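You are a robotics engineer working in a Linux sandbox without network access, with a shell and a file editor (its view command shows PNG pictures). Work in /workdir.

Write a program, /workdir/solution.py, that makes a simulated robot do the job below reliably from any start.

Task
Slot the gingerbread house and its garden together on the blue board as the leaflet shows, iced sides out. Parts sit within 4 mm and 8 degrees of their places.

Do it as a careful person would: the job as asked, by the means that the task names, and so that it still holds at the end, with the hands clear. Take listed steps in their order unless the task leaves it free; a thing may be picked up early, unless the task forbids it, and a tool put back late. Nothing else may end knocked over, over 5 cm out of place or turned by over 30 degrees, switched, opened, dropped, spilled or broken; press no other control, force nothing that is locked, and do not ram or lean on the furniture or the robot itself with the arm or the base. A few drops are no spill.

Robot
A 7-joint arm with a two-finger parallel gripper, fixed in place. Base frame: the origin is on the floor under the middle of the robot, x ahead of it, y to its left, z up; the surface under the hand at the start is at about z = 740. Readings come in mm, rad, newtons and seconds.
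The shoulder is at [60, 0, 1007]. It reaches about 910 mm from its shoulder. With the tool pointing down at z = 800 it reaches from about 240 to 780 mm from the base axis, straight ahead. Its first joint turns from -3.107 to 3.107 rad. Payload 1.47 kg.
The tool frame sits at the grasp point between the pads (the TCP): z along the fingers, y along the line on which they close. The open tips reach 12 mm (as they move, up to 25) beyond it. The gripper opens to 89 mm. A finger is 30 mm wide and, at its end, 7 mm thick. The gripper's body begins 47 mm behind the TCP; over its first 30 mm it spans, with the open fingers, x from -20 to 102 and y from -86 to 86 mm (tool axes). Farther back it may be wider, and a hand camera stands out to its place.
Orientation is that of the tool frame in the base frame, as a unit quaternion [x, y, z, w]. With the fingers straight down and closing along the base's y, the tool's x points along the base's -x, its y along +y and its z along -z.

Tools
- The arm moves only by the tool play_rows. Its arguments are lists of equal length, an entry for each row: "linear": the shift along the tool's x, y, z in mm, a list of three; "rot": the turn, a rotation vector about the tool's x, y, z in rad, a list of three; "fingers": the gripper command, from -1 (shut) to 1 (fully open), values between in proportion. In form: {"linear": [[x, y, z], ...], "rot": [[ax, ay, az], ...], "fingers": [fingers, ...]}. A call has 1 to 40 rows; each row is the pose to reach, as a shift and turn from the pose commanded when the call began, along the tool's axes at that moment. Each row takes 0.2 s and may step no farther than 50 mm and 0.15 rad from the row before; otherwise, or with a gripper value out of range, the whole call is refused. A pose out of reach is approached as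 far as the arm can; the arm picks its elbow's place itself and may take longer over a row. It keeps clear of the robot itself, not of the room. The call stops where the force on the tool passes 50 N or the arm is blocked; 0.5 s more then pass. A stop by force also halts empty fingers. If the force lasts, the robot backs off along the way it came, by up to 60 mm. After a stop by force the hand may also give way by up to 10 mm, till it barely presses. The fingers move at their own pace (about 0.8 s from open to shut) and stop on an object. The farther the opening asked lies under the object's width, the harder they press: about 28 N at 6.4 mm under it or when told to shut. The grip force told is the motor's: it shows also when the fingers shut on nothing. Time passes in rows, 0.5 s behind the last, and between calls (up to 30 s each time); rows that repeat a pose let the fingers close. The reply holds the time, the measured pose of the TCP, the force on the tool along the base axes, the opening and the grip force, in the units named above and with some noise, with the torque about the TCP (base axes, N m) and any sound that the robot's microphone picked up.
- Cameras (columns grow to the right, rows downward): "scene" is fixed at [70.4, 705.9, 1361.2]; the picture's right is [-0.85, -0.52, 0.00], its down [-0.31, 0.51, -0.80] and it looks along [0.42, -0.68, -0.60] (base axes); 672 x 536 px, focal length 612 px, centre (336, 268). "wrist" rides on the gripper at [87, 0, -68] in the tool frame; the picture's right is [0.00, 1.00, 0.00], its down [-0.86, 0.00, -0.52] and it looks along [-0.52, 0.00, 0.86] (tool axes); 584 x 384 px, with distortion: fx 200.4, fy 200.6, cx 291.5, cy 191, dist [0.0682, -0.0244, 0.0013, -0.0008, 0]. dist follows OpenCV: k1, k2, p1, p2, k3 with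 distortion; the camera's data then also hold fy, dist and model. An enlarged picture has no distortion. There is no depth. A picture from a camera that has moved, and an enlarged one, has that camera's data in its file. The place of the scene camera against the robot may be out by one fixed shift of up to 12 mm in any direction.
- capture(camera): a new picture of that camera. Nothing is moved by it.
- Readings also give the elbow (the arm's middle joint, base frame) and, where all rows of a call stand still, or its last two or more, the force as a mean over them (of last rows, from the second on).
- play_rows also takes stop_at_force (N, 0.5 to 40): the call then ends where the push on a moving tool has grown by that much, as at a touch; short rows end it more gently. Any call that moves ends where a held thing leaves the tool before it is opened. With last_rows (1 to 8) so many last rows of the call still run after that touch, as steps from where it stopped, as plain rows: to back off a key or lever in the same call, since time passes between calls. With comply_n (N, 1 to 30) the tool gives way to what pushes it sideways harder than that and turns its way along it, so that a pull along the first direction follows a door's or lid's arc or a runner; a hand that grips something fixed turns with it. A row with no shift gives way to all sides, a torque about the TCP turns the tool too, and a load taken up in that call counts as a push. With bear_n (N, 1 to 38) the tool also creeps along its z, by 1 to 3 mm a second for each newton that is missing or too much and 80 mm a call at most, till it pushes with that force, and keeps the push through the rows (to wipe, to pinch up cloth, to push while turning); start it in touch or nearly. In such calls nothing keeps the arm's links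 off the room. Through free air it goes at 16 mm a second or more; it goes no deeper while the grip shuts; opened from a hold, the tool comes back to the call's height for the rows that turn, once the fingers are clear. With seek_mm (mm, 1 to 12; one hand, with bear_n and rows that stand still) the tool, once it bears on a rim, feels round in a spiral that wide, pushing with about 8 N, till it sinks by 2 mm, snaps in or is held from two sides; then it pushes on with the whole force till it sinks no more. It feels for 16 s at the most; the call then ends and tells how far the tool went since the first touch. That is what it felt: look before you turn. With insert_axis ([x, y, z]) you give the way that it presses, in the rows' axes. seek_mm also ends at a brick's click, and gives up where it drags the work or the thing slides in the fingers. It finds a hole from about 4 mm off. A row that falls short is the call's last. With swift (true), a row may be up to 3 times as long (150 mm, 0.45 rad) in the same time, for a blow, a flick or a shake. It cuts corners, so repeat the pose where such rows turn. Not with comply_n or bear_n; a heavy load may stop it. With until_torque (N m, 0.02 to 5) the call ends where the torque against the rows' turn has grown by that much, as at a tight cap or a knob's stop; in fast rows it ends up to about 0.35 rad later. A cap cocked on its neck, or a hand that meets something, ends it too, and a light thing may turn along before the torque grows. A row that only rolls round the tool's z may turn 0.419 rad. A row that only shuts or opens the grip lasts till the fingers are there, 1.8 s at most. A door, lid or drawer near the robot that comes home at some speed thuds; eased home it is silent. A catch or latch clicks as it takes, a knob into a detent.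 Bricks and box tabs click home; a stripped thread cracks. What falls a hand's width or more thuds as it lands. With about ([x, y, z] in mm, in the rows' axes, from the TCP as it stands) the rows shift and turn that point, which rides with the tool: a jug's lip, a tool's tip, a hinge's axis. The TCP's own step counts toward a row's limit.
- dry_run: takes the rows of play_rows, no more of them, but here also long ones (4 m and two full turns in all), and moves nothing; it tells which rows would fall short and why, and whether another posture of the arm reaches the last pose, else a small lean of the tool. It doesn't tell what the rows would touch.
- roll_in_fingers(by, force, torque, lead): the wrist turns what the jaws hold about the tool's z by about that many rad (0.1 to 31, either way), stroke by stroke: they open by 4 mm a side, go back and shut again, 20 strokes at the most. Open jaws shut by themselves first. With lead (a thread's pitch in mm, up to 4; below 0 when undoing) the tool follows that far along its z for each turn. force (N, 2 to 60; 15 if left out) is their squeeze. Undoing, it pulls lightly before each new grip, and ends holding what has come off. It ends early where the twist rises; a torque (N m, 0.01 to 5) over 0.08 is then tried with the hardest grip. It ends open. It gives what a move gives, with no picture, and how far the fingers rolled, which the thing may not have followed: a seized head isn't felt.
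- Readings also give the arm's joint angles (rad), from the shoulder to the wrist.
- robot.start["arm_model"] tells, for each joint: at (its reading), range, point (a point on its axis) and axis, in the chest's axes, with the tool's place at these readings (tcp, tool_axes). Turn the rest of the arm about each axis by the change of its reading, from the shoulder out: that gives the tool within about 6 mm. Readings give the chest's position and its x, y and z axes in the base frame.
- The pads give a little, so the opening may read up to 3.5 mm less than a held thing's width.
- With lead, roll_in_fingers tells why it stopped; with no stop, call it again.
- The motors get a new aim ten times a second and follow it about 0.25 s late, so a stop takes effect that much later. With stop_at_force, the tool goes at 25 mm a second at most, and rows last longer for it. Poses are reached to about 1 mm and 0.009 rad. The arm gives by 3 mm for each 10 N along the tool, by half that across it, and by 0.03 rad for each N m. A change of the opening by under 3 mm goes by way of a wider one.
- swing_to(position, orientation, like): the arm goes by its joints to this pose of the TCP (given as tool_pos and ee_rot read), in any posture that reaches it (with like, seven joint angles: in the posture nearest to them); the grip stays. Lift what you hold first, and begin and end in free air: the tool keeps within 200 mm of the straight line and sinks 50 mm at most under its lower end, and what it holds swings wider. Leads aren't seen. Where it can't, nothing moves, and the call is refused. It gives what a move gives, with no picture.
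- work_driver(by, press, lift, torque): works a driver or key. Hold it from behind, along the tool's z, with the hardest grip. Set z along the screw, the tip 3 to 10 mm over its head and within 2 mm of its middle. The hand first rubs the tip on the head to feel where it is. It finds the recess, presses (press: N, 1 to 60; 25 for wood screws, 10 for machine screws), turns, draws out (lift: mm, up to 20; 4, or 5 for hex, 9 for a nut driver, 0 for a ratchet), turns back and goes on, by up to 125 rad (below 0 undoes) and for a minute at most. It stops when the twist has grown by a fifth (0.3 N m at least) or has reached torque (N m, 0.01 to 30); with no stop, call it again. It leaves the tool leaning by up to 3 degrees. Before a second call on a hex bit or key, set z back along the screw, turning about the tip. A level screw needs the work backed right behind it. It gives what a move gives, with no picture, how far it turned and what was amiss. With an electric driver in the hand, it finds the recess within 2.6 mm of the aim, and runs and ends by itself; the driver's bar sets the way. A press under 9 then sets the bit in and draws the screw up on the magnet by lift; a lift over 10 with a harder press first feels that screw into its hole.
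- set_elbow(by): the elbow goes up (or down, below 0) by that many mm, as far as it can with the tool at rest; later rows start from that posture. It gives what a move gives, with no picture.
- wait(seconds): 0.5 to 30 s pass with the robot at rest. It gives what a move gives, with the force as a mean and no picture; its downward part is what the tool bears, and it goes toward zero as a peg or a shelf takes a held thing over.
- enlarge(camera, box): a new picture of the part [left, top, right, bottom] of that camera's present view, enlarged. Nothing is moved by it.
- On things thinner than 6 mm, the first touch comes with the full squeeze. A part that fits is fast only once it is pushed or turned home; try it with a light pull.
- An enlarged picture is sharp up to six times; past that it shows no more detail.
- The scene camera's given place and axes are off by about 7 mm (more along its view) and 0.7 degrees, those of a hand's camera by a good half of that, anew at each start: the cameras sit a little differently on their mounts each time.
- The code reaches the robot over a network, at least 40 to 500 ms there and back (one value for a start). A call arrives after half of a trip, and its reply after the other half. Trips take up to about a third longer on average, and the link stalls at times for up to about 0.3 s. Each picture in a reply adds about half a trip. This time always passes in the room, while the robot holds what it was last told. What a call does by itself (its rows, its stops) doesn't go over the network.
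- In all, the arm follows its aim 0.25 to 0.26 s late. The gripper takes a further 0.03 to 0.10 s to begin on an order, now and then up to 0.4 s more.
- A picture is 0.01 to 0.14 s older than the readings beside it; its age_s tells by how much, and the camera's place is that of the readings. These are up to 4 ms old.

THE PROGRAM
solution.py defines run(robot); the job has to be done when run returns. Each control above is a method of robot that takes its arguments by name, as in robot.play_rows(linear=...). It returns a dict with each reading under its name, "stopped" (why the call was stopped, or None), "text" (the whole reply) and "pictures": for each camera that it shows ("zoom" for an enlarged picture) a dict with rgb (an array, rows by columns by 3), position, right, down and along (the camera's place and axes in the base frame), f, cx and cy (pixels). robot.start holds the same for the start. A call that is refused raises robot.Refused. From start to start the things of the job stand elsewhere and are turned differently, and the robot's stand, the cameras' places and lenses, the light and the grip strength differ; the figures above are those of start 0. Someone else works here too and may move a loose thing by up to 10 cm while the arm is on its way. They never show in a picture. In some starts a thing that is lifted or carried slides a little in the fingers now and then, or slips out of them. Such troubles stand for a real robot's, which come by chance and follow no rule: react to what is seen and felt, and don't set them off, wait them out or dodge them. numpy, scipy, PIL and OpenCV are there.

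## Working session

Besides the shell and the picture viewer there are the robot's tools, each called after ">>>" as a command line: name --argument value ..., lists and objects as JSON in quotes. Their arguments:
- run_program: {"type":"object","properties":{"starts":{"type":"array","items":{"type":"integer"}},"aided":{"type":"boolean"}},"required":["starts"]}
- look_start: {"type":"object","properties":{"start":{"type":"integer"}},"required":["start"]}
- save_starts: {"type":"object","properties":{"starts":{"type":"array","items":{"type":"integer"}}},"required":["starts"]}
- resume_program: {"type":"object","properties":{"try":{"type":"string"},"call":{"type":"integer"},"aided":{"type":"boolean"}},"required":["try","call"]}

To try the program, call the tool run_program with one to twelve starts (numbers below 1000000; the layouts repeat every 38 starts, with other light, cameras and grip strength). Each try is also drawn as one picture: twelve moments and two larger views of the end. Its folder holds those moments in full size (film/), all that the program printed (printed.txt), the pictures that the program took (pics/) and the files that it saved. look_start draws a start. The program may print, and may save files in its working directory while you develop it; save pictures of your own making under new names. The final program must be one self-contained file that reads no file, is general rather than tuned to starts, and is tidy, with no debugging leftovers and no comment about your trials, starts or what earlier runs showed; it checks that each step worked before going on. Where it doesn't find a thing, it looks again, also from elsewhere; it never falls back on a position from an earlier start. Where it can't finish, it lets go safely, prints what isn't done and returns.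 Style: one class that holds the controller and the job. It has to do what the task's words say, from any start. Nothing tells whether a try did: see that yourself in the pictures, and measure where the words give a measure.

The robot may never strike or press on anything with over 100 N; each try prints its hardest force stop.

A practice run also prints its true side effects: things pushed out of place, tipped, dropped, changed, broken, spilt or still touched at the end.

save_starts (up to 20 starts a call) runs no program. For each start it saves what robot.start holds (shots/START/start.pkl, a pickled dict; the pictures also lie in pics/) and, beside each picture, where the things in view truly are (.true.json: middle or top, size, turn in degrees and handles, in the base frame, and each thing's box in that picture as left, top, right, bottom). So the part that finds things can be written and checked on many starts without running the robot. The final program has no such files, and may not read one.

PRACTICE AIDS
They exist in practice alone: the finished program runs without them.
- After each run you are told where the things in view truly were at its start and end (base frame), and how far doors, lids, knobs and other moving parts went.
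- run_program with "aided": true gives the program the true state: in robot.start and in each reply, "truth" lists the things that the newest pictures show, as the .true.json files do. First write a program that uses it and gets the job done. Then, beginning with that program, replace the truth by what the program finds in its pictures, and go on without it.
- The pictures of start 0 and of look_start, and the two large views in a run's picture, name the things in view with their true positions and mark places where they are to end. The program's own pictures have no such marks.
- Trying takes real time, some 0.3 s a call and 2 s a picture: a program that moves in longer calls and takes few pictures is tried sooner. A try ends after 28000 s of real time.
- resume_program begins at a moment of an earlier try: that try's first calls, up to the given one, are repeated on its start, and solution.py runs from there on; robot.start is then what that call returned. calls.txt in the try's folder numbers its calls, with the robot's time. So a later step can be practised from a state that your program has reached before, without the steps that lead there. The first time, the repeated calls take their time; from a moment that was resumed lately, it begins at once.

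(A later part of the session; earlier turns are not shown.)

```bash
cd /workdir; cat src/c_*.py src/d_*.py src/e_*.py
```

```text
# ---------------------------------------------------------------- the arm's kinematics

def forward(model, joints):
    """For n joint vectors: the tool's poses (n, 4, 4) and each joint's point and axis (n, 7, 3)."""
    joints = np.atleast_2d(joints)
    rotation, offset = np.tile(np.eye(3), (len(joints), 1, 1)), np.zeros((len(joints), 3))
    points, axes = [], []
    for k in range(7):
        points.append(rotation @ model.points[k] + offset)
        axes.append(rotation @ model.axes[k])
        angle = (joints[:, k] - model.at[k])[:, None, None]
        skew = np.cross(np.eye(3), model.axes[k])
        rotation = rotation @ (np.eye(3) + np.sin(angle) * skew + (1 - np.cos(angle)) * (skew @ skew))
        offset = points[-1] - rotation @ model.points[k]
    tools = np.tile(np.eye(4), (len(joints), 1, 1))
    tools[:, :3, :3], tools[:, :3, 3] = rotation @ model.tool[:3, :3], rotation @ model.tool[:3, 3] + offset
    return tools, np.stack(points, axis=1), np.stack(axes, axis=1)


def solve_joints(model, goals, joints, steps=40):
    """Joint vectors for n tool poses, near the given ones and off the joints' ends, and how far each falls short (mm)."""
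    joints, lever = np.array(joints, float), 300.0
    low, high = model.range.T
    for step in range(steps + 1):
        tools, points, axes = forward(model, joints)
        twist = Rotation.from_matrix(goals[:, :3, :3] @ tools[:, :3, :3].transpose(0, 2, 1)).as_rotvec()
        error = np.c_[(goals[:, :3, 3] - tools[:, :3, 3]) / lever, twist]
        if step == steps:
            return joints, np.linalg.norm(error, axis=1) * lever
        jacobian = np.concatenate([np.cross(axes, tools[:, None, :3, 3] - points) / lever, axes], axis=2)
        wish = 0.6 * (np.clip(joints, low + 0.45, high - 0.45) - joints)
        wish[:, [2, 4]] -= 0.08 * joints[:, [2, 4]]
        wish *= step < steps - 6
        rest = error - np.einsum("nk,nki->ni", wish, jacobian)
        gram = jacobian.transpose(0, 2, 1) @ jacobian + 1e-3 * np.eye(6)
        change = wish + (jacobian @ np.linalg.solve(gram, rest[..., None]))[..., 0]
        change /= np.maximum(1, np.abs(change).max(axis=1, keepdims=True) / 0.4)
        joints = np.clip(joints + change, low + 0.03, high - 0.03)


def arm_model(start):
    given, chest = start["arm_model"], pose(start["chest position"], np.array(start["chest axes"]).T)
    return SimpleNamespace(at=np.array(given["at"]), range=np.array(given["range"]),
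                           points=apply(chest, given["point"]), axes=unit(np.array(given["axis"]) @ chest[:3, :3].T),
                           tool=chest @ pose(given["tcp"], Rotation.from_matrix(np.array(given["tool_axes"]).T).as_matrix()))


def beyond_reach(model, tools):
    """By how many mm the arm is too short for tool poses (below 0: to spare)."""
    hub = tools[..., :3, 3] - 247 * tools[..., :3, 2] - model.points[1]
    along = (hub * tools[..., :3, 2]).sum(axis=-1)
    aside = np.sqrt(np.maximum((hub ** 2).sum(axis=-1) - along ** 2, 0))
    return np.hypot(along, aside - 76) - 649


def within_reach(model, tool, spare=14):
    """The tool pose, drawn toward the robot as far as it takes to reach it."""
    inward = np.r_[unit(model.points[1, :2] - tool[:2, 3]), 0]
    tools = np.tile(tool, (100, 1, 1))
    tools[:, :3, 3] += np.arange(100)[:, None] * 4 * inward
    return tools[(beyond_reach(model, tools) < -spare).argmax()]


def posture(model, tool, near=None):
    """The handiest joint angles for a tool pose, and their cost (infinite if there are none)."""
    bearing = np.arctan2(*(tool[:2, 3] - 150 * tool[:2, 2] - model.points[1, :2])[::-1])
    seeds = [(bearing + swivel, 0.2, -swivel, 1.8, 0, 1.2, roll) for swivel in (0, -0.6, 0.6) for roll in (-2.3, 0, 2.3)]
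    joints, short = solve_joints(model, np.tile(tool, (len(seeds), 1, 1)), seeds)
    margins = np.minimum(joints - model.range[:, 0], model.range[:, 1] - joints)
    costs = 0.4 * np.abs(joints[:, [2, 4]]).sum(axis=1) + 5 * np.maximum(0.35 - margins, 0).sum(axis=1)
    if near is not None:
        costs += 0.1 * np.abs(joints - near).sum(axis=1)
    costs[short > 1.5] = np.inf
    return joints[costs.argmin()], costs.min()


# ---------------------------------------------------------------- the hand

DOWN = turn("y", 180)       # the tool with its fingers down and its camera toward the robot
UP = np.array([0.0, 0.0, 1.0])
WIDEST = 89.0


def tip_depth(opening):
    """How far the fingertips reach beyond the TCP."""
    return np.sqrt(55 ** 2 - (opening / 2 - 8.5) ** 2) - 29.6


def hand_boxes(opening):
    """The hand as boxes (lowest and highest corner, tool frame). The first four are the fingers."""
    half, tip = opening / 2, tip_depth(opening)
    wide = 55 + 0.75 * half
    fingers = [((-16, half, tip - 40), (16, half + 7, tip)), ((-9, half, tip - 44), (9, half + 14, tip - 8))]
    links = [((-14, half + 7, -47), (14, half + 14 + (wide - half - 14) * k / 3, tip - 43 + (k - 1) * (1 - tip) / 3))
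             for k in (1, 2, 3)] + [((-14, 0, -75), (14, wide, -47))]
    boxes = [box for low, high in fingers + links
             for box in ((low, high), ((low[0], -high[1], low[2]), (high[0], -low[1], high[2])))]
    return np.array(boxes + [((-26, -51, -80), (26, 51, -47)), ((-38, -51, -160), (38, 51, -80)),
                             ((-58, -17, -122), (-33, 17, -82)), ((-48, -48, -290), (48, 48, -160)),
                             ((72, -28, -101), (110, 28, -62)), ((36, -15, -128), (84, 15, -90))], float)


def hand_mesh(opening, whole=False):
    """The whole hand, or as much of it as its own camera can see."""
    return join([block(*(low + high)[:2] / 2, *(high - low)[:2], low[2], high[2], BLACK)
                 for low, high in hand_boxes(opening)[:None if whole else -5]])


def box_corners(boxes):
    return np.concatenate([np.where(high, boxes[:, 1], boxes[:, 0]) for high in product((False, True), repeat=3)])


HAND_CORNERS = box_corners(hand_boxes(30))


def box_gaps(boxes, points):
    """For each box the least distance to any of some points, along the boxes' axes; 30 mm at the most."""
    points = points[((points > boxes.min(axis=(0, 1)) - 30) & (points < boxes.max(axis=(0, 1)) + 30)).all(axis=1)]
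    return np.maximum(boxes[:, None, 0] - points, points - boxes[:, None, 1]).max(axis=2).min(axis=1, initial=30)


def surface_points(mesh, spacing):
    """Points all over a mesh, closer together along its edges."""
    a, b, c = mesh.triangles.transpose(1, 0, 2)
    areas = np.linalg.norm(np.cross(b - a, c - a), axis=1) / 2
    chance = np.random.default_rng(0)
    faces = chance.choice(len(areas), int(areas.sum() / spacing ** 2), p=areas / areas.sum())
    inner = (mesh.triangles[faces] * chance.dirichlet((1, 1, 1), len(faces))[..., None]).sum(axis=1)
    rims = [np.linspace(p, q, int(2 * np.linalg.norm(q - p) / spacing) + 1, endpoint=False) for p, q in mesh.edges]
    points = np.concatenate([inner, *rims])
    return points[np.unique((2 * points / spacing).round(), axis=0, return_index=True)[1]]


def arm_mesh(model, joints):
    """The arm's links as thick rods. They run round the side of the shoulder, the elbow and the wrist."""
    _, (points,), (axes,) = forward(model, joints)
    bends = [points[k] - aside * axes[k] for k, aside in ((1, 0), (1, 95), (3, 95), (3, -10), (5, 60), (5, -10), (6, 0))]
    return join([moved(lathe([(30, -70), (70, -30), (70, length + 30), (30, length + 70)], BLACK, sides=8),
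                       pose(a, Rotation.align_vectors([b - a], [UP])[0].as_matrix()))
                 for a, b in zip(bends, bends[1:]) for length in [np.linalg.norm(b - a)]])


# ---------------------------------------------------------------- pictures

# For each colour: log(red / green), log(blue / green) and log(brightness), all taken against the table.
PALETTE = np.array([(0, 0, 0), (-0.33, 0.19, 0), (0, 0, 0.3), (0.14, -0.25, -0.1), (0.42, -0.45, -0.5),
                    (-0.44, -0.42, -0.5), (0.75, 0.08, -0.5), (0, 0, -1.2)], np.float32)
CHANNEL_WEIGHTS = np.array([1, 1, 0.35], np.float32)


def make_thing(kind, place, mesh=None, base=None):
    """Something on the table; base is the rack or board that it stands in."""
    return SimpleNamespace(kind=kind, pose=place, mesh=mesh or MESHES[kind], base=base, lost=False, handled=False,
                           support=0.0, latest=0.0, merit=0.0)


def without(things, gone):
    return [thing for thing in things if all(thing is not other for other in gone)]


@contextmanager
def supposing(thing, place):
    """Lets a thing stand elsewhere for a while."""
    actual, thing.pose = thing.pose, place
    try:
        yield
    finally:
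        thing.pose = actual


def extent(thing, margin):
    """The corners of a box round a thing."""
    return apply(thing.pose, box_corners(bounds(thing.mesh)[None] + [[-margin], [margin]]))


def world_mesh(things):
    return [moved(thing.mesh, thing.pose) for thing in things]


def camera_pose(picture):
    axes = np.array([picture["right"], picture["down"], picture["along"]]).T
    return pose(picture["position"], Rotation.from_matrix(axes).as_matrix())


def make_view(picture, mount, hand):
    """A picture with its camera. The mount's pose corrects the camera's given place; the hand is a mesh."""
    logs = np.log(picture["rgb"].astype(np.float32) + 10)
    image = np.dstack([logs[..., 0] - logs[..., 1], logs[..., 2] - logs[..., 1], logs.mean(axis=2)])
    lit = image[image[..., 2] > np.percentile(image[..., 2], 90) - 1][::7]
    for spread in (0.16, 0.08):
        grey = lit[np.linalg.norm(lit[:, :2], axis=1) < spread]
        cast_off = np.median(grey, axis=0) if len(grey) > 50 else 0
        image, lit = image - cast_off, lit - cast_off
    return SimpleNamespace(image=image, given=camera_pose(picture), mount=mount, hand=hand, focal=picture["f"],
                           centre=np.array([picture["cx"], picture["cy"]]) - 0.5, size=np.array(image.shape[1::-1]))


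def camera(view):
    return view.given @ view.mount.pose


def project(view, points):
    """Pixels and depths of points."""
    local = apply(inverse(camera(view)), points)
    return view.centre + view.focal * local[..., :2] / np.maximum(local[..., 2:], 1.0), local[..., 2]


def rays_through(view, pixels):
    """The camera's place, and rays of unit depth."""
    place = camera(view)
    return place[:3, 3], np.c_[(pixels - view.centre) / view.focal, np.ones(len(pixels))] @ place[:3, :3].T


def on_level(view, pixels, z):
    origin, rays = rays_through(view, np.atleast_2d(pixels))
    return origin + rays * (z - origin[2]) / np.minimum(rays[:, 2:], -1e-6)


def in_picture(view, pixels, margin=0):
    return ((pixels >= margin) & (pixels <= view.size - 1 - margin)).all(axis=-1)


def colour_map(view):
    """The nearest colour of the palette for each pixel; white counts as table."""
    smooth = cv2.GaussianBlur(view.image, (0, 0), 0.8)
    strengths = np.array([1, 0.8, 1, 0.9, 0.9, 0.8, 0.6], np.float32)[:, None]
    labels = np.linalg.norm(smooth[..., None, :2] - PALETTE[:BLACK, :2] * strengths, axis=-1).argmin(axis=-1)
    return np.where((labels == TABLE) & (smooth[..., 2] < -0.8), BLACK, labels)


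def shadow_map(view, meshes):
    """The pixels inside the convex outlines of meshes."""
    mask = np.zeros(view.image.shape[:2], np.uint8)
    for mesh in meshes:
        pixels, depth = project(view, mesh.edges.reshape(-1, 3))
        if (depth > 10).sum() > 2:
            cv2.fillConvexPoly(mask, cv2.convexHull(pixels[depth > 10].round().astype(np.int32)), 1)
    return cv2.dilate(mask, np.ones((5, 5), np.uint8)) > 0


def blobs(view, colours, known, z):
    """Patches of some colours outside the known meshes, as (spot, area in square mm) on the level z."""
    mask = np.isin(colour_map(view), colours) & ~shadow_map(view, known)
    mask = cv2.morphologyEx(mask.astype(np.uint8), cv2.MORPH_CLOSE, np.ones((5, 5), np.uint8))
    _, _, stats, middles = cv2.connectedComponentsWithStats(mask)
    spots = on_level(view, middles[1:], z)
    return list(zip(spots, stats[1:, cv2.CC_STAT_AREA] * (project(view, spots)[1] / view.focal) ** 2))


def pixel_grid(view, mesh, count):
    """About so many pixels, spread evenly over the box round a mesh, and their spacing."""
    corners = project(view, mesh.edges.reshape(-1, 3))[0]
    low, high = corners.min(axis=0), corners.max(axis=0)
    step = max(1.0, np.sqrt(np.prod(high - low) / count))
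    return np.mgrid[low[0]:high[0]:step, low[1]:high[1]:step].reshape(2, -1).T, step


def match(view, mesh, rest, spot, radius):
    """The likeliest poses of a mesh near a spot, judged by colour: its rest pose, turned about the vertical."""
    gains = np.full((8, 8), -1.0, np.float32)       # by expected and by seen colour
    gains[np.arange(8), np.arange(8)] = gains[WHITE, TABLE] = 1
    gains[BISCUIT, [WOOD, RED, TABLE]], gains[WOOD, BISCUIT], gains[:, BLACK] = (0.3, 0.3, -0.6), -0.2, 0
    labels = np.pad(colour_map(view), 1, constant_values=BLACK)
    middle, depth = project(view, spot)
    offsets = np.mgrid[-1:1:21j, -1:1:21j].reshape(2, -1).T * radius * view.focal / depth
    scores, poses = [], []
    for yaw in range(0, 360, 8):
        guess = moved(mesh, shift(*spot) @ turn("z", yaw) @ rest)
        pixels, step = pixel_grid(view, guess, 900)
        colours = cast(guess, *rays_through(view, pixels))[1]
        pixels, colours = pixels[colours != TABLE], colours[colours != TABLE]
        columns, rows = np.clip(pixels + offsets[:, None] + 1.5, 0, view.size + 1).astype(int).transpose(2, 0, 1)
        score = gains[colours, labels[rows, columns]].sum(axis=1) * step ** 2
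        scores.append(score.max())
        poses.append(shift(*on_level(view, middle + offsets[score.argmax()], spot[2])[0]) @ turn("z", yaw) @ rest)
    scores = np.array(scores)
    peaks = np.all([scores >= np.roll(scores, k) for k in range(-3, 4)], axis=0) & (scores > 0.6 * scores.max())
    return [poses[k] for k in np.argsort(-scores) if peaks[k]][:4]


# ---------------------------------------------------------------- fitting solids to the edges in pictures

def outline(view, mesh, scene):
    """Points on the edges of a mesh that show in a view of the scene, with the colours that meet there."""
    origin = camera(view)[:3, 3]
    facing = ((mesh.edges[:, :1] - origin) * mesh.flanks).sum(axis=2) < 0
    sharp = (mesh.flanks[:, 0] * mesh.flanks[:, 1]).sum(axis=1) < 0.6
    edges = mesh.edges[(facing[:, 0] != facing[:, 1]) | (facing.all(axis=1) & sharp)]
    ends, depth = project(view, edges)
    lengths = np.linalg.norm(ends[:, 1] - ends[:, 0], axis=1) * (depth > 15).all(axis=1)
    spacing = np.clip(np.minimum(lengths, 400).sum() / 700, 4, 20)
    counts = np.minimum(np.diff(np.r_[0, np.floor(np.cumsum(lengths) / spacing)]), 150).astype(int)
    edge = np.repeat(np.arange(len(edges)), counts)
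    along = (np.arange(len(edge)) - np.repeat(np.cumsum(counts) - counts, counts) + 0.5) / counts[edge]
    points = edges[edge, 0] + along[:, None] * (edges[edge, 1] - edges[edge, 0])
    pixels, depth = project(view, points)
    inside = in_picture(view, pixels, 4)
    points, pixels, depth = points[inside], pixels[inside], depth[inside]
    normals = unit(ends[edge[inside], 1] - ends[edge[inside], 0])[:, ::-1] * (-1, 1)
    hits = cast(scene, *rays_through(view, np.concatenate([pixels + k * normals for k in (0, -1.5, 1.5)])))
    (reach, _, _), (_, before, after), (_, face, next_face) = (np.split(field, 3) for field in hits)
    shows = ((reach > depth - 0.7) & (before != BLACK) & (after != BLACK)
             & ((before != after) | ((face * next_face).sum(axis=1) < 0.6)))
    return SimpleNamespace(points=points[shows], pixels=pixels[shows], depth=depth[shows], normals=normals[shows],
                           change=unit((PALETTE[after] - PALETTE[before]) * CHANNEL_WEIGHTS)[shows])


def seek_edges(view, line, reach):
    """For each point of an outline: the offset (pixels) of the best fitting edge within reach, and its strength."""
    steps = np.arange(-reach - 3, reach + 4)
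    profiles = 0
    for aside in (-1.5, 0, 1.5):
        grid = (line.pixels + aside * line.normals[:, ::-1] * (1, -1))[:, None] + steps[:, None] * line.normals[:, None]
        profiles += cv2.remap(view.image, grid.astype(np.float32), None, cv2.INTER_LINEAR,
                              borderMode=cv2.BORDER_REPLICATE) / 3
    slopes = gaussian_filter1d(profiles, 1.0, axis=1, order=1, mode="nearest") * CHANNEL_WEIGHTS
    response = np.where(line.change.any(axis=1)[:, None], (slopes * line.change[:, None]).sum(axis=2),
                        np.abs(slopes[..., 2]))
    left, middle, right = response[:, 2:-4], response[:, 3:-3], response[:, 4:-2]
    peaks = np.where((middle >= left) & (middle >= right), middle, 0)
    best = np.arange(len(peaks)), (peaks * np.exp(-0.6 * (steps[3:-3] / reach) ** 2)).argmax(axis=1)
    bend = np.minimum(left[best] - 2 * middle[best] + right[best], -1e-9)
    return steps[3:-3][best[1]] + np.clip(0.5 * (left[best] - right[best]) / bend, -1, 1), peaks[best]


def edge_equations(view, thing, scene, free, doubt):
    """How the misses (pixels) along a thing's outline change with the poses of the free things and mounts."""
    line = outline(view, moved(thing.mesh, thing.pose), scene)
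    if len(line.points) < 4:
        return None
    reach = int(np.clip(doubt * view.focal / np.median(line.depth), 3, 60))
    offsets, strength = seek_edges(view, line, reach)
    gradient = np.c_[line.normals * view.focal, ((view.centre - line.pixels) * line.normals).sum(axis=1)]
    gradient = gradient @ camera(view)[:3, :3].T / line.depth[:, None]
    jacobian = np.zeros((len(offsets), len(free), 6))
    for k, play in enumerate(free):
        if play.body is thing or play.body is view.mount:
            frame, sign = (thing.pose @ play.axes, 1) if play.body is thing else (camera(view), -1)
            jacobian[:, k] = sign * np.c_[gradient @ frame[:3, :3],
                                          np.cross(line.points - frame[:3, 3], gradient) @ frame[:3, :3]]
    telling = line.change.any(axis=1)
    strength = np.clip(strength / 0.02, 0, 1) * (strength > 0.006)
    return SimpleNamespace(view=view, thing=thing, jacobian=jacobian.reshape(len(offsets), -1), offsets=offsets,
                           strength=strength, weights=strength * np.where(telling, 1, 0.3), telling=telling, reach=reach)


def loose(body, spread, frame=None):
    """A thing or mount that may be off by the spread (mm, degrees) along and about a frame's axes, else the base's."""
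    frame = shift(*body.pose[:3, 3]) if frame is None else frame
    return SimpleNamespace(body=body, axes=inverse(body.pose) @ frame, start=frame,
                           stiffness=1 / np.r_[spread[:3], np.radians(spread[3:])] ** 2)


def fit(views, free, others, doubt):
    """Moves loose things and camera mounts until the things' outlines lie on the edges in the views.

    The other things only hide them, and doubt (mm) tells how far off an edge may lie at first. Each loose thing gets
    its support: the share of its outline that the pictures bear out, in all views and in the latest one.
    """
    things = [play.body for play in free if hasattr(play.body, "mesh")]
    fixed = world_mesh(without(others, things))
    stiffness = np.concatenate([play.stiffness for play in free])
    for doubt in [*np.geomspace(doubt, 1.0, 2 + int(np.log2(doubt) * 1.3)), 0.7]:
        meshes = fixed + world_mesh(things)
        scenes = [join(meshes + [view.hand]) for view in views]
        sets = [edge_equations(view, thing, scene, free, doubt) for view, scene in zip(views, scenes) for thing in things]
        sets = [equations for equations in sets if equations]
        if not sets:
            break
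        jacobian, offsets, weights = (np.concatenate([getattr(equations, name) for equations in sets])
                                      for name in ("jacobian", "offsets", "weights"))
        reaches = np.concatenate([np.full(len(equations.offsets), equations.reach) for equations in sets])
        strayed = np.concatenate([as_six(inverse(play.start) @ play.body.pose @ play.axes) for play in free])
        change = np.zeros(len(strayed))
        for k in range(8):
            scale = np.maximum(0.7, reaches / 3 * 0.8 ** k)
            trust = jacobian.T * (0.3 * weights / (scale ** 2 + (jacobian @ change - offsets) ** 2))
            change = np.linalg.solve(trust @ jacobian + np.diag(stiffness), trust @ offsets - stiffness * strayed)
        for play, step in zip(free, change.reshape(-1, 6)):
            play.body.pose = nudge(as_six(play.body.pose @ play.axes @ nudge(step) @ inverse(play.axes)))

    def support(chosen):
        hits = [((np.abs(equations.jacobian @ change - equations.offsets) < 0.5 + equations.reach / 3)
                 * equations.weights)[equations.telling] for equations in chosen]
        return sum(hit.sum() for hit in hits) / max(sum(map(len, hits)), 15)

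    for thing in things:
        own = [equations for equations in sets if equations.thing is thing]
        thing.support, thing.latest = support(own), support([each for each in own if each.view is views[-1]])
        thing.merit = sum((each.strength * np.exp(-(each.jacobian @ change - each.offsets) ** 2) - 0.3).sum()
                          for each in own)


def slide_fit(views, thing, others, direction, distances):
    """Moves a thing along a direction to where it best fits the views; a long way has to fit clearly better."""
    trials = [make_thing(thing.kind, shift(*direction * distance) @ thing.pose) for distance in distances]
    for trial in trials:
        fit(views, [loose(trial, (0.6, 0.6, 0.6, 0.4, 0.4, 0.4))], without(others, [thing]), 1)
    thing.pose = trials[np.argmax([trial.merit for trial in trials] - 0.4 * np.abs(distances))].pose
```

```bash
cd /workdir; cat src/f_*.py src/g_*.py
```

```text
# ---------------------------------------------------------------- finding things

ON_TABLE = (30, 30, 3, 0.5, 0.5, 20)        # how far a thing that lies flat may be off its guessed pose
ANYHOW = (10, 10, 10, 15, 15, 15)
REACH = 980                                 # nothing farther from the robot counts


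def is_part(thing):
    return thing.kind not in ("board", *SLOTS)


def grouped(base, riders):
    """One thing made of a base and what stands on it."""
    return make_thing(base.kind, base.pose, join([base.mesh] + [moved(rider.mesh, inverse(base.pose) @ rider.pose)
                                                                for rider in riders]))


def rack_parts(rack):
    return [make_thing(kind, rack.pose @ shift(x, y), base=rack) for kind, x, y, _ in SLOTS.get(rack.kind, ())]


def unexplained(views, colours, known, z):
    """Patches of some colours that no known thing accounts for, as (view, spot, area)."""
    meshes = world_mesh(thing for thing in known if is_part(thing) or thing.mesh.colours[0] in colours)
    return [(view, spot, area) for view in views for spot, area in blobs(view, colours, meshes, z)
            if spot[0] > 100 and np.hypot(*spot[:2]) < REACH]


def find_solid(views, thing, known, table):
    """The pose in which a thing like the given one stands on the table, or None."""
    colours = [BLUE] if BLUE in thing.mesh.colours else [WOOD, BISCUIT, GREEN, RED]
    low, high = bounds(thing.mesh)
    size, middle = (high - low)[:2], shift(*-(low + high)[:2] / 2)
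    patches = [(abs(np.log(area / size.prod())), view, spot)
               for view, spot, area in unexplained(views, colours, known, table - low[2]) if area > 0.3 * size.prod()]
    best, tried = SimpleNamespace(pose=None, support=0.5), []
    for _, view, spot in sorted(patches, key=lambda patch: patch[0])[:8]:
        if best.support <= 0.7 and sum(np.linalg.norm(spot - other) < 0.3 * size.max() for other in tried) < 2:
            tried.append(spot)
            for guess in match(view, thing.mesh, middle, spot, 0.3 * size.max()):
                trial = make_thing(thing.kind, guess, thing.mesh)
                fit(views, [loose(trial, ON_TABLE)], known, 0.06 * size.max() + 4)
                best = max(best, trial, key=lambda each: each.support)
    return best.pose


def sample(view, image, points):
    """An image's values where points (n, m, 3) show in a view."""
    return cv2.remap(image, project(view, points)[0].astype(np.float32), None, cv2.INTER_LINEAR)


def fit_lollipop(views, spot, known, table):
    """The likeliest lollipop whose ball is near a spot."""
    centres = np.mgrid[-24:25:2, -24:25:2, 0:25:3].reshape(3, 25, -1).transpose(1, 2, 0)
    centres = centres + (*spot[:2], max(spot[2] - 14, table + BALL_RADIUS))
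    redness = -0.002 * centres[..., 2]
    for view in views:
        red = (colour_map(view) == RED) & ~shadow_map(view, world_mesh(filter(is_part, known)))
        blur = 0.6 * BALL_RADIUS * view.focal / max(project(view, spot)[1], 50)
        redness += sample(view, cv2.GaussianBlur(red.astype(np.float32), (0, 0), blur), centres)
    ball = centres.reshape(-1, 3)[redness.argmax()]
    guesses = np.array([shift(*ball) @ turn("z", yaw) @ turn("x", tilt)
                        for yaw in range(0, 360, 4) for tilt in range(1, 180, 8)
                        if ball[2] - STICK_LENGTH * np.cos(np.radians(tilt)) > table - 20])
    ridge = 0
    for view in views:
        whiteness = cv2.GaussianBlur(view.image[..., 2] - 1.5 * np.linalg.norm(view.image[..., :2], axis=2), (0, 0), 1)
        sticks = ball - guesses[:, None, :3, 2] * np.arange(14, STICK_LENGTH - 2, 2)[:, None]
        aside = 4.5 * unit(np.cross(guesses[:, :3, 2], ball - camera(view)[:3, 3]))[:, None]
        middle, left, right = (sample(view, whiteness, sticks + k * aside) for k in (0, -1, 1))
        ridge += np.clip(middle - np.maximum(left, right), -0.05, 0.25).mean(axis=1)
    trials = []
    for _ in range(3):
        trials.append(make_thing("lollipop", guesses[ridge.argmax()]))
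        ridge[guesses[:, :3, 2] @ trials[-1].pose[:3, 2] > 0.9] = -1
        fit(views, [loose(trials[-1], ANYHOW)], known, 4)
    return max(trials, key=lambda trial: trial.support)


def find_lollipop(views, known, table):
    """The pose of a lollipop that isn't known yet, or None."""
    patches = [patch for patch in unexplained(views, [RED], known, table + BALL_RADIUS) if patch[2] > 60]
    trials = [fit_lollipop(views, spot, known, table) for _, spot, _ in sorted(patches, key=lambda patch: abs(patch[2] - 400))[:6]]
    return max([SimpleNamespace(pose=None, support=0.5), *trials], key=lambda each: each.support).pose


def evidence(view, thing, known, points):
    """For some points: whether a view speaks for (1) or against (-1) a thing being there, given the known things."""
    labels, own = colour_map(view)[::2, ::2], list(set(thing.mesh.colours) - {WHITE})
    depths, due, kernel = np.full(labels.shape, np.inf), np.zeros(labels.shape, np.uint8), np.ones((3, 3), np.uint8)
    for mesh in world_mesh(known) + [view.hand]:
        rows, columns = np.nonzero(shadow_map(view, [mesh])[::2, ::2])
        depth, colours, _ = cast(mesh, *rays_through(view, 2 * np.c_[columns, rows]))
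        nearer = depth < depths[rows, columns]
        depths[rows[nearer], columns[nearer]] = depth[nearer]
        due[rows[nearer], columns[nearer]] = np.isin(colours[nearer], own + [WHITE, BLACK])
    seen = cv2.morphologyEx(np.isin(labels, own).astype(np.uint8), cv2.MORPH_CLOSE, kernel)
    gains = np.where(seen, 1.0 - cv2.dilate(due, kernel), -1.0 * (labels != BLACK)).astype(np.float32)
    pixels, depth = project(view, points)
    columns, rows = np.moveaxis((np.clip(pixels, 0, view.size - 2) / 2).round().astype(int), -1, 0)
    return gains[rows, columns] * (in_picture(view, pixels) & (depth > 20) & (depth < depths[rows, columns] + 3))


def likely_spots(views, thing, known, table):
    """The spots over the table where some views suggest a thing, the likeliest first."""
    points = lattice((150, -700, table + 4), (REACH, 700, table + 170), 6)
    gains = np.maximum(sum(evidence(view, thing, known, points) for view in views) - 1, 0)
    gains = gaussian_filter(gains, np.ptp(thing.mesh.edges[..., 0]) / 30, mode="constant")
    peaks = (gains == maximum_filter(gains, 15)) & (gains > max(0.2 * gains.max(), 0.01))
    return points[peaks][np.argsort(-gains[peaks])][:3]


def climb(scores, turns, middles, chance):
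    """Improves many poses by random steps and drops the worst as it goes. Returns the rest, the best first."""
    best = scores(turns, middles)
    for k, stride in enumerate(np.geomspace(12, 0.8, 260)):
        steps = chance.normal(size=(len(best), 6)) * stride * (chance.random((len(best), 6)) < 0.6)
        new_turns, new_middles = Rotation.from_rotvec(steps[:, 3:] / 25).as_matrix() @ turns, middles + steps[:, :3] / 2
        new = scores(new_turns, new_middles)
        better = new > best
        turns[better], middles[better], best[better] = new_turns[better], new_middles[better], new[better]
        keep = np.argsort(-best)[:max(200, int(1500 * 0.98 ** k))]
        turns, middles, best = turns[keep], middles[keep], best[keep]
    return list(map(pose, middles, turns))


def fit_plate(views, thing, spot, known, table):
    """The likeliest flat part like the given one that lies or leans anyhow near a spot."""
    chance, spacing, low = np.random.default_rng(0), 2.5, np.r_[spot[:2] - 110, table]
    points = lattice(low, low + (220, 220, 190), spacing)
    gains = np.stack([gaussian_filter(evidence(view, thing, known, points), 0.7) for view in views], axis=-1)
    odds = np.maximum(gains.sum(axis=-1), 0).ravel().astype(float) ** 3 + 1e-9
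    gains = np.pad(gains, [(1, 1)] * 3 + [(0, 0)], constant_values=-1)
    skin = surface_points(thing.mesh, 5)
    probes = chance.permutation(skin)[:200] - skin.mean(axis=0)
    sights = unit(np.array([camera(view)[:3, 3] - spot for view in views]))

    def scores(turns, middles):
        cells = ((probes @ turns.transpose(0, 2, 1) + middles[:, None] - low) / spacing + 1.5).astype(int)
        shares = gains[tuple(np.moveaxis(np.clip(cells, 0, np.array(gains.shape[:3]) - 1), -1, 0))].mean(axis=1)
        return (shares * (0.15 + np.abs(turns @ plate_frame(thing.kind)[:3, 1] @ sights.T))).sum(axis=1)

    middles = points.reshape(-1, 3)[chance.choice(odds.size, 6000, p=odds / odds.sum())]
    guesses = []
    for guess in climb(scores, Rotation.from_quat(chance.normal(size=(6000, 4))).as_matrix(), middles, chance):
        if len(guesses) < 10 and all(cKDTree(apply(other, skin - skin.mean(axis=0))).query(apply(guess, probes))[0].max() > 10
                                     for other in guesses):
            guesses.append(guess)
    trials = [make_thing(thing.kind, guess @ shift(*-skin.mean(axis=0))) for guess in guesses]
    for trial in trials:
        fit(views, [loose(trial, ANYHOW)], known, 6)
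    return max(trials, key=lambda trial: trial.merit)


def icing_share(view, thing, others):
    """How much of the face that a plate turns to a view is white, and how many square mm of that face show."""
    mesh = moved(thing.mesh, thing.pose)
    pixels, step = pixel_grid(view, mesh, 9000)
    origin, rays = rays_through(view, pixels)
    depth, _, normals = cast(mesh, origin, rays)
    nearest = cast(join(world_mesh(without(others, [thing])) + [view.hand]), origin, rays)[0]
    face = (np.abs(normals @ thing.pose[:3, 1]) > 0.99) & (depth < nearest) & in_picture(view, pixels)
    if not face.any():
        return 0.0, 0.0
    grain = step * np.median(depth[face]) / view.focal
    face = binary_erosion(face.reshape(len(np.unique(pixels[:, 0])), -1), iterations=int(1.5 / grain) + 1).ravel()
    seen = view.image[tuple(pixels[face].round().astype(int).T[::-1])]
    return (seen[:, 0] < 0.2).sum() / max(len(seen), 1), len(seen) * grain ** 2


def nearest_approach(first, second):
    """For pairs of rays (origin, directions): the points where they pass closest, and the gaps there."""
    (a, u), (b, v) = first, second
    across = np.cross(u, v)
    square = (across ** 2).sum(axis=1, keepdims=True) + 1e-12
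    p = a + u * (np.cross(b - a, v) * across).sum(axis=1, keepdims=True) / square
    q = b + v * (np.cross(b - a, u) * across).sum(axis=1, keepdims=True) / square
    return (p + q) / 2, np.linalg.norm(p - q, axis=1)


def find_leaflet(views, table):
    """The leaflet on its stand as a slab, from printed marks that two views share; None if there are too few."""
    sift = cv2.SIFT_create(contrastThreshold=0.02)
    marks = [sift.detectAndCompute(cv2.normalize(view.image[..., 2], None, 0, 255, cv2.NORM_MINMAX, cv2.CV_8U), None)
             for view in views]
    points = np.zeros((0, 3))
    for i, k in combinations(range(len(views)), 2):
        pairs = [(marks[i][0][best.queryIdx].pt, marks[k][0][best.trainIdx].pt)
                 for best, second in cv2.BFMatcher().knnMatch(marks[i][1], marks[k][1], k=2)
                 if best.distance < 0.85 * second.distance]
        pairs = np.array(pairs).reshape(-1, 2, 2)
        found, gaps = nearest_approach(rays_through(views[i], pairs[:, 0]), rays_through(views[k], pairs[:, 1]))
        points = np.r_[points, found[(gaps < 12) & (np.abs(found[:, 2] - table - 165) < 150)]]
    if len(points) < 12:
        return None
    corners = points[np.random.default_rng(0).integers(len(points), size=(2000, 3))]
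    normals = unit(np.cross(corners[:, 1] - corners[:, 0], corners[:, 2] - corners[:, 0]))
    near = np.abs(((points - corners[:, :1]) * normals[:, None]).sum(axis=2)) < 7
    points = points[near[(near.sum(axis=1) * (np.abs(np.abs(normals[:, 2]) - 0.45) < 0.35)).argmax()]]
    if len(points) < 12:
        return None
    normal = np.linalg.svd(points - points.mean(axis=0))[2][2]
    normal *= np.sign(normal[2])
    across = unit(np.cross((0, 0, 1), normal))
    up = np.cross(normal, across)
    foot = points.mean(axis=0) - up * (points[:, 2].mean() - table) / up[2]
    left, right = np.percentile((points - foot) @ across, (3, 97)) + (-50, 50)
    return make_thing("leaflet", pose(foot, np.c_[across, up, normal]),
                      block((left + right) / 2, 160, right - left, 330, -10, 2, WHITE))


# ---------------------------------------------------------------- the leaflet's steps, and how to hold each part

STEPS = [
    ("wall", shift(-70, 22) @ turn("z", -90)),
    ("wall", shift(10, 22) @ turn("z", 90)),
    ("gable", shift(-30, -18)),
    ("gable", shift(-30, 62) @ turn("z", 180)),
    ("door", shift(-30, -26.5)),
    ("ridge", shift(-30, 22, 80) @ turn("z", 90)),
    ("roof", shift(-30 - PEG[0], 22, PEG[1]) @ turn("y", -SLOPE)),
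    ("roof", shift(-30 + PEG[0], 22, PEG[1]) @ turn("y", SLOPE)),
    ("short tree", shift(86, 35)),
    ("tall tree", shift(86, 35) @ turn("z", 90)),
    ("lollipop", shift(-66, -68, STICK_LENGTH)),
    ("lollipop", shift(6, -68, STICK_LENGTH)),
    ("fence", shift(76, -66)),
]

# width, opening: between the pads, holding it and clear of it. tips: height of the fingertips on the part.
# entry: height over its place at which it first meets something. home: the height from which it drops home by itself.
# push: the most that it is pushed with. symmetry: the turn that leaves it the same. mate: what else it slots into.
Handling = namedtuple("Handling", "width opening tips entry home push symmetry mate")
HANDLING = {
    "wall": Handling(7, 21, 40, 12, 7, 10, 360, None),
    "gable": Handling(7, 21, 60, 68, 20, 10, 360, "wall"),
    "door": Handling(30, 38, 18.5, 12, 6, 6, 360, "gable"),
    "ridge": Handling(7, 21, 27, 20, 3.5, 10, 180, "gable"),
    "roof": Handling(21, 33, 10.5, 13.5, 3.5, 5, 180, "gable"),
    "short tree": Handling(7, 21, 25, 12, 7, 10, 180, None),
    "tall tree": Handling(7, 21, 64, 60, 20, 8, 180, "short tree"),
    "lollipop": Handling(2 * BALL_RADIUS, 33, 0, 16, 8, 4, 15, None),
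    "fence": Handling(7, 21, 16, 12, 7, 10, 360, None),
}

# Where a part can be let go: in the board or a rack or, with no base, on the table.
Goal = namedtuple("Goal", "pose cost base")

# Where a plate is guided as it goes in: from what height, over what length, and with how much play.
GUIDES = {"wall": (0, 10, 1), "gable": (35, 33, 2), "ridge": (6, 11, 1.8), "short tree": (0, 10, 1),
          "tall tree": (31, 27, 1.8), "fence": (0, 10, 1)}

# Opposite edges by which a flat part can be held: their distance, the room that the fingers may be given, the
# closing line's turn from x, and points (x, z) midway between them.
OUTSIDE, IN_SLOT = (11, 4), (2,)
EDGES = {
    "wall": [(68, OUTSIDE, 90, [(0, 34), (-20, 34), (20, 34), (-54, 34), (54, 34)]), (71, IN_SLOT, 0, [(0, 44), (0, 54)]),
             (13.5, IN_SLOT, 0, list(product((-51.25, 51.25), (44, 54))))],
    "gable": [(71, IN_SLOT, 0, [(0, 15), (0, 23), (0, 27)]),
              (15.5, IN_SLOT, 0, list(product((-52.25, 52.25), (15, 23, 27))))],
    "door": [(30, OUTSIDE, 0, [(0, 7), (0, 16), (0, 24), (0, 31)]), (50, OUTSIDE, 90, [(0, 25)])],
    "ridge": [(24, (12,), 0, [(0, 48), (0, 54)]), (68, OUTSIDE, 90, [(0, 34)]), (36, OUTSIDE, 90, [(-32, 18), (32, 18)])],
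    "roof": [(76, OUTSIDE, 0, [(0, 0), (0, -25), (0, 25), (0, -50), (0, 50)])],
    "short tree": [(52, (12,), 0, [(0, 30)]), (60, OUTSIDE, 0, [(0, 7)]), (60, OUTSIDE, 90, [(-10, 30), (10, 30)])],
    "tall tree": [(52, (12,), 0, [(0, 30)]), (60, OUTSIDE, 0, [(0, 7)]), (40, (14, 6), 0, [(0, 52)])],
    "fence": [(72, OUTSIDE, 0, [(0, 10), (0, 20), (0, 26)]), (40, OUTSIDE, 90, [(-27, 20), (-9, 20), (9, 20), (27, 20)])],
}


def pinch(tilt, pad_x, pad_z=25.0):
    """The tool pointing down, tilted about its closing line (camera up), with a point of its pads at the origin."""
    return turn("y", tilt) @ DOWN @ shift(-pad_x, 0, -pad_z)


def uphill(tool):
    """The steepest way up between the pads."""
    return unit(UP - tool[2, 1] * tool[:3, 1])


@lru_cache
def rescue_holds(kind):
    """Holds on a flat part that has fallen, in its own frame: (tool, cost, width, opening, way back along the tool)."""
    frame, holds = plate_frame(kind), []
    face = np.insert(lattice((-70, -70), (70, 110), 2).reshape(-1, 2), 1, 0, axis=1)
    face = face[cast(moved(MESHES[kind], inverse(frame)), (0, 9000, 0), face - (0, 9000, 0))[0] < np.inf]
    middle = face.mean(axis=0)
    for angle, aside, depth in product(range(0, 360, 15), (0, -18, 18, -36, 36), (26, 14)):
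        axes = shift(*middle) @ turn("y", angle) @ shift(aside)
        x, _, z = apply(inverse(axes), face).T
        z = z[np.abs(x) < 15]
        if len(z) and (z > z.max() - depth).sum() > 50 and kind != "door":       # its faces wouldn't stand the squeeze
            cost = np.hypot(aside, z.max() - depth) / 40 + 10 / depth
            holds.append((axes @ shift(z=z.max() - depth) @ pinch(0, 0), cost, 7, 17, 0))
    for width, rooms, angle, points in EDGES[kind]:
        for (x, z), room, side, yaw, tilt, gap in product(points, rooms, (-90, 90), (-90, 90), range(0, 61, 15), (-4, 1, 2.2)):
            axes = shift(x, 0, z) @ turn("y", angle) @ turn("x", side) @ turn("z", yaw) @ shift(z=gap - 3.5)
            cost = 1 + np.linalg.norm((x, 0, z) - middle) / 30 + 3 / room + max(gap / 4, 2 * gap - 2)
            holds.append((axes @ pinch(tilt, -16 * (tilt > 0), tip_depth(width)), cost, width, width + room, 14))
    return [(frame @ tool, *rest) for tool, *rest in holds]


def grasps(thing, rescue):
    """The ways to grip a part as it stands; for a rescue also those that only do to set it down elsewhere."""
    handling, at, found = HANDLING[thing.kind], thing.pose, []

    def add(tool, cost, width=handling.width, opening=handling.opening, back=0, seat=at, lift=None, twin_cost=0.0):
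        release = min(opening, handling.opening) if lift is None else opening
        lift = (seat[:3, 2] if seat[2, 2] > 0.7 else UP) if lift is None else lift
        for each, extra in ((tool, 0.0), (tool @ turn("z", 180), twin_cost)):
            found.append(SimpleNamespace(tool=each, grip=inverse(each) @ seat, width=width, opening=opening,
                                         release=release, lift=60 * lift, back=shift(z=-back), cost=cost + extra))

    if thing.kind == "lollipop":
        ball = shift(*at[:3, 3]) @ turn("z", np.degrees(np.arctan2(at[1, 2], at[0, 2])))
        seat = ball @ turn("y", np.degrees(np.arccos(np.clip(at[2, 2], -1, 1))))
        for skew, tilt in product((-12, 12, *range(-75, 90, 25), 90, -120, 120, -150, 150, 180), range(-48, 57, 8)):
            add(ball @ turn("z", skew) @ pinch(tilt, -9.7 * np.sign(tilt), 18.7 - 2 * (tilt == 0)),
                abs(skew) / 25 * (at[2, 2] <= 0.7), seat=seat)
        # Where the ball lies against something: by the stick, or with one finger higher than the other.
        for along, tilt in product((24, 31, 38), (0, -12, 12, -24, 24)):
            stick = pose(apply(seat, (0, 0, -along)), ball[:3, :3])
            add(stick @ pinch(tilt, -10 * np.sign(tilt), 21.5 + abs(tilt) / 12), 4, 5, 12, seat=seat)
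        for skew, roll in product((0, -12, 12, -25, 25), (-14, 14)):
            add(ball @ turn("z", skew) @ turn("x", roll) @ pinch(0, 0, 21.6), 6 + abs(skew) / 25, opening=29, seat=seat)
    elif thing.kind == "roof":
        for yaw, (tilt, pad_x, rise) in product(range(0, 360, 15), ((0, 0, 0), (12, -8, 1.5), (24, -11.5, 1.7), (35, -12.5, 2))):
            add(at @ turn("z", yaw) @ shift(z=handling.tips + rise) @ pinch(tilt, pad_x), tilt / 30)
    elif thing.kind == "door":
        for (tilt, rise), short in product(((17, 0), (24, 2), (31, 4), (38, 7)), (0, 1.2)):
            add(at @ shift(0, 3.5 - short, handling.tips + rise) @ turn("z", 90) @ pinch(-tilt, -16),
                rise / 4 + 2 * short, twin_cost=1.0)
    else:
        # A plate beyond the arm's upright reach is tipped toward it, within the play of its rails.
        for tip, tilt, rise in product((0, -4, 4, -8, 8, -11, 11, -13, 13), (0, -10, 10, -20, 20, -30, 30),
                                       (0, 5, 10) if thing.kind == "wall" else (0,)):
            seat = at @ shift(z=5) @ turn("x", tip) @ shift(z=-5)
            add(seat @ shift(-0.2 * tilt, 0, handling.tips + rise + 0.27 * abs(tilt)) @ pinch(tilt, 0),
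                abs(tilt) / 40 + rise / 10 + abs(tip) / 3, seat=seat,
                opening=handling.opening + 2 * thing.mesh.edges[..., 2].max() * np.sin(np.radians(abs(tip))))
    if rescue and thing.kind in EDGES:
        for tool, cost, width, opening, back in rescue_holds(thing.kind):
            add(at @ tool, 2 + cost, width, opening, back, lift=uphill(at @ tool))
    return found


def rests(kind):
    """The poses in which a part lies on level ground round the origin, with its foot toward +x."""
    if kind == "roof":
        return [np.eye(4)]
    if kind == "lollipop":
        return [shift(z=BALL_RADIUS) @ turn("y", -81) @ turn("z", 180)]
    middle = bounds(MESHES[kind]).mean(axis=0)
    return [shift(z=3.5) @ turn("y", -90) @ turn("z", yaw) @ shift(*-middle) for yaw in (90, -90)]


def tipped(mesh, rest, bearing, angle):
    """A pose in which a mesh lies on the ground, raised about its farthest edge in one direction."""
    axes = turn("z", bearing)
    x, _, z = apply(inverse(axes) @ rest, mesh.edges[:, 0]).T
    hinge = axes @ shift(x[z < z.min() + 4].max(), 0, z.min())
    return hinge @ turn("y", angle) @ inverse(hinge) @ rest


def seats(kind):
    """The poses, against its place, in which a part can be let go, each with a cost.

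    Beyond the arm's upright reach a plate goes in tipped, as deep as the play lets it, and slides home by itself.
    """
    found = [(np.eye(4), 0.0)]
    if kind in GUIDES:
        start, length, play = GUIDES[kind]
        for tip in (-3, 3, -5, 5, -7, 7, -9, 9):
            depth = min(length, 0.9 * play / np.tan(np.radians(abs(tip))))
            pivot = start + depth / 2
            found.append((shift(z=pivot + length - depth) @ turn("x", tip) @ shift(z=-pivot), abs(tip)))
    return [(seat @ turn("z", yaw), cost) for seat, cost in found for yaw in range(0, 360, HANDLING[kind].symmetry)]


def entry_offsets(kind, seat):
    """From a part's seat to its entry, and on to where it hovers; the door hovers clear of the gable."""
    entry = HANDLING[kind].entry
    return [seat[:3, :3] @ stop for stop in ((0, 0, entry + 3), (0, -6 * (kind == "door"), entry + 14))]


def lean(tools):
    """Degrees between a tool's z and straight down."""
    return np.degrees(np.arccos(np.clip(-tools[..., 2, 2], -1, 1)))


def turned_like(kind, place, model):
    """Of the poses that a part's symmetry makes the same as one pose, that which is turned most like another."""
    return min((place @ turn("z", yaw) for yaw in range(0, 360, HANDLING[kind].symmetry)),
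               key=lambda each: gap_between(each, model)[1])


def misfit(thing, place):
    """How far (mm, degrees) a part is from a place, taken at its middle."""
    middle = shift(*bounds(thing.mesh).mean(axis=0))
    distance, angle = gap_between(thing.pose @ middle, turned_like(thing.kind, place, thing.pose) @ middle)
    return distance, np.degrees(np.arccos(min(thing.pose[:3, 2] @ place[:3, 2], 1))) if thing.kind == "lollipop" else angle


def mate_drift(mate, place, goal):
    """How far a placed part is to the side of its place, up where it meets a part that goes to the goal."""
    actual = turned_like(mate.kind, mate.pose, place)
    meeting = (apply(inverse(place), goal[:3, 3])[0], 0, 0.9 * mate.mesh.edges[..., 2].max())
    return np.clip(apply(actual, meeting) - apply(place, meeting), -2, 2) * (1, 1, 0)
```

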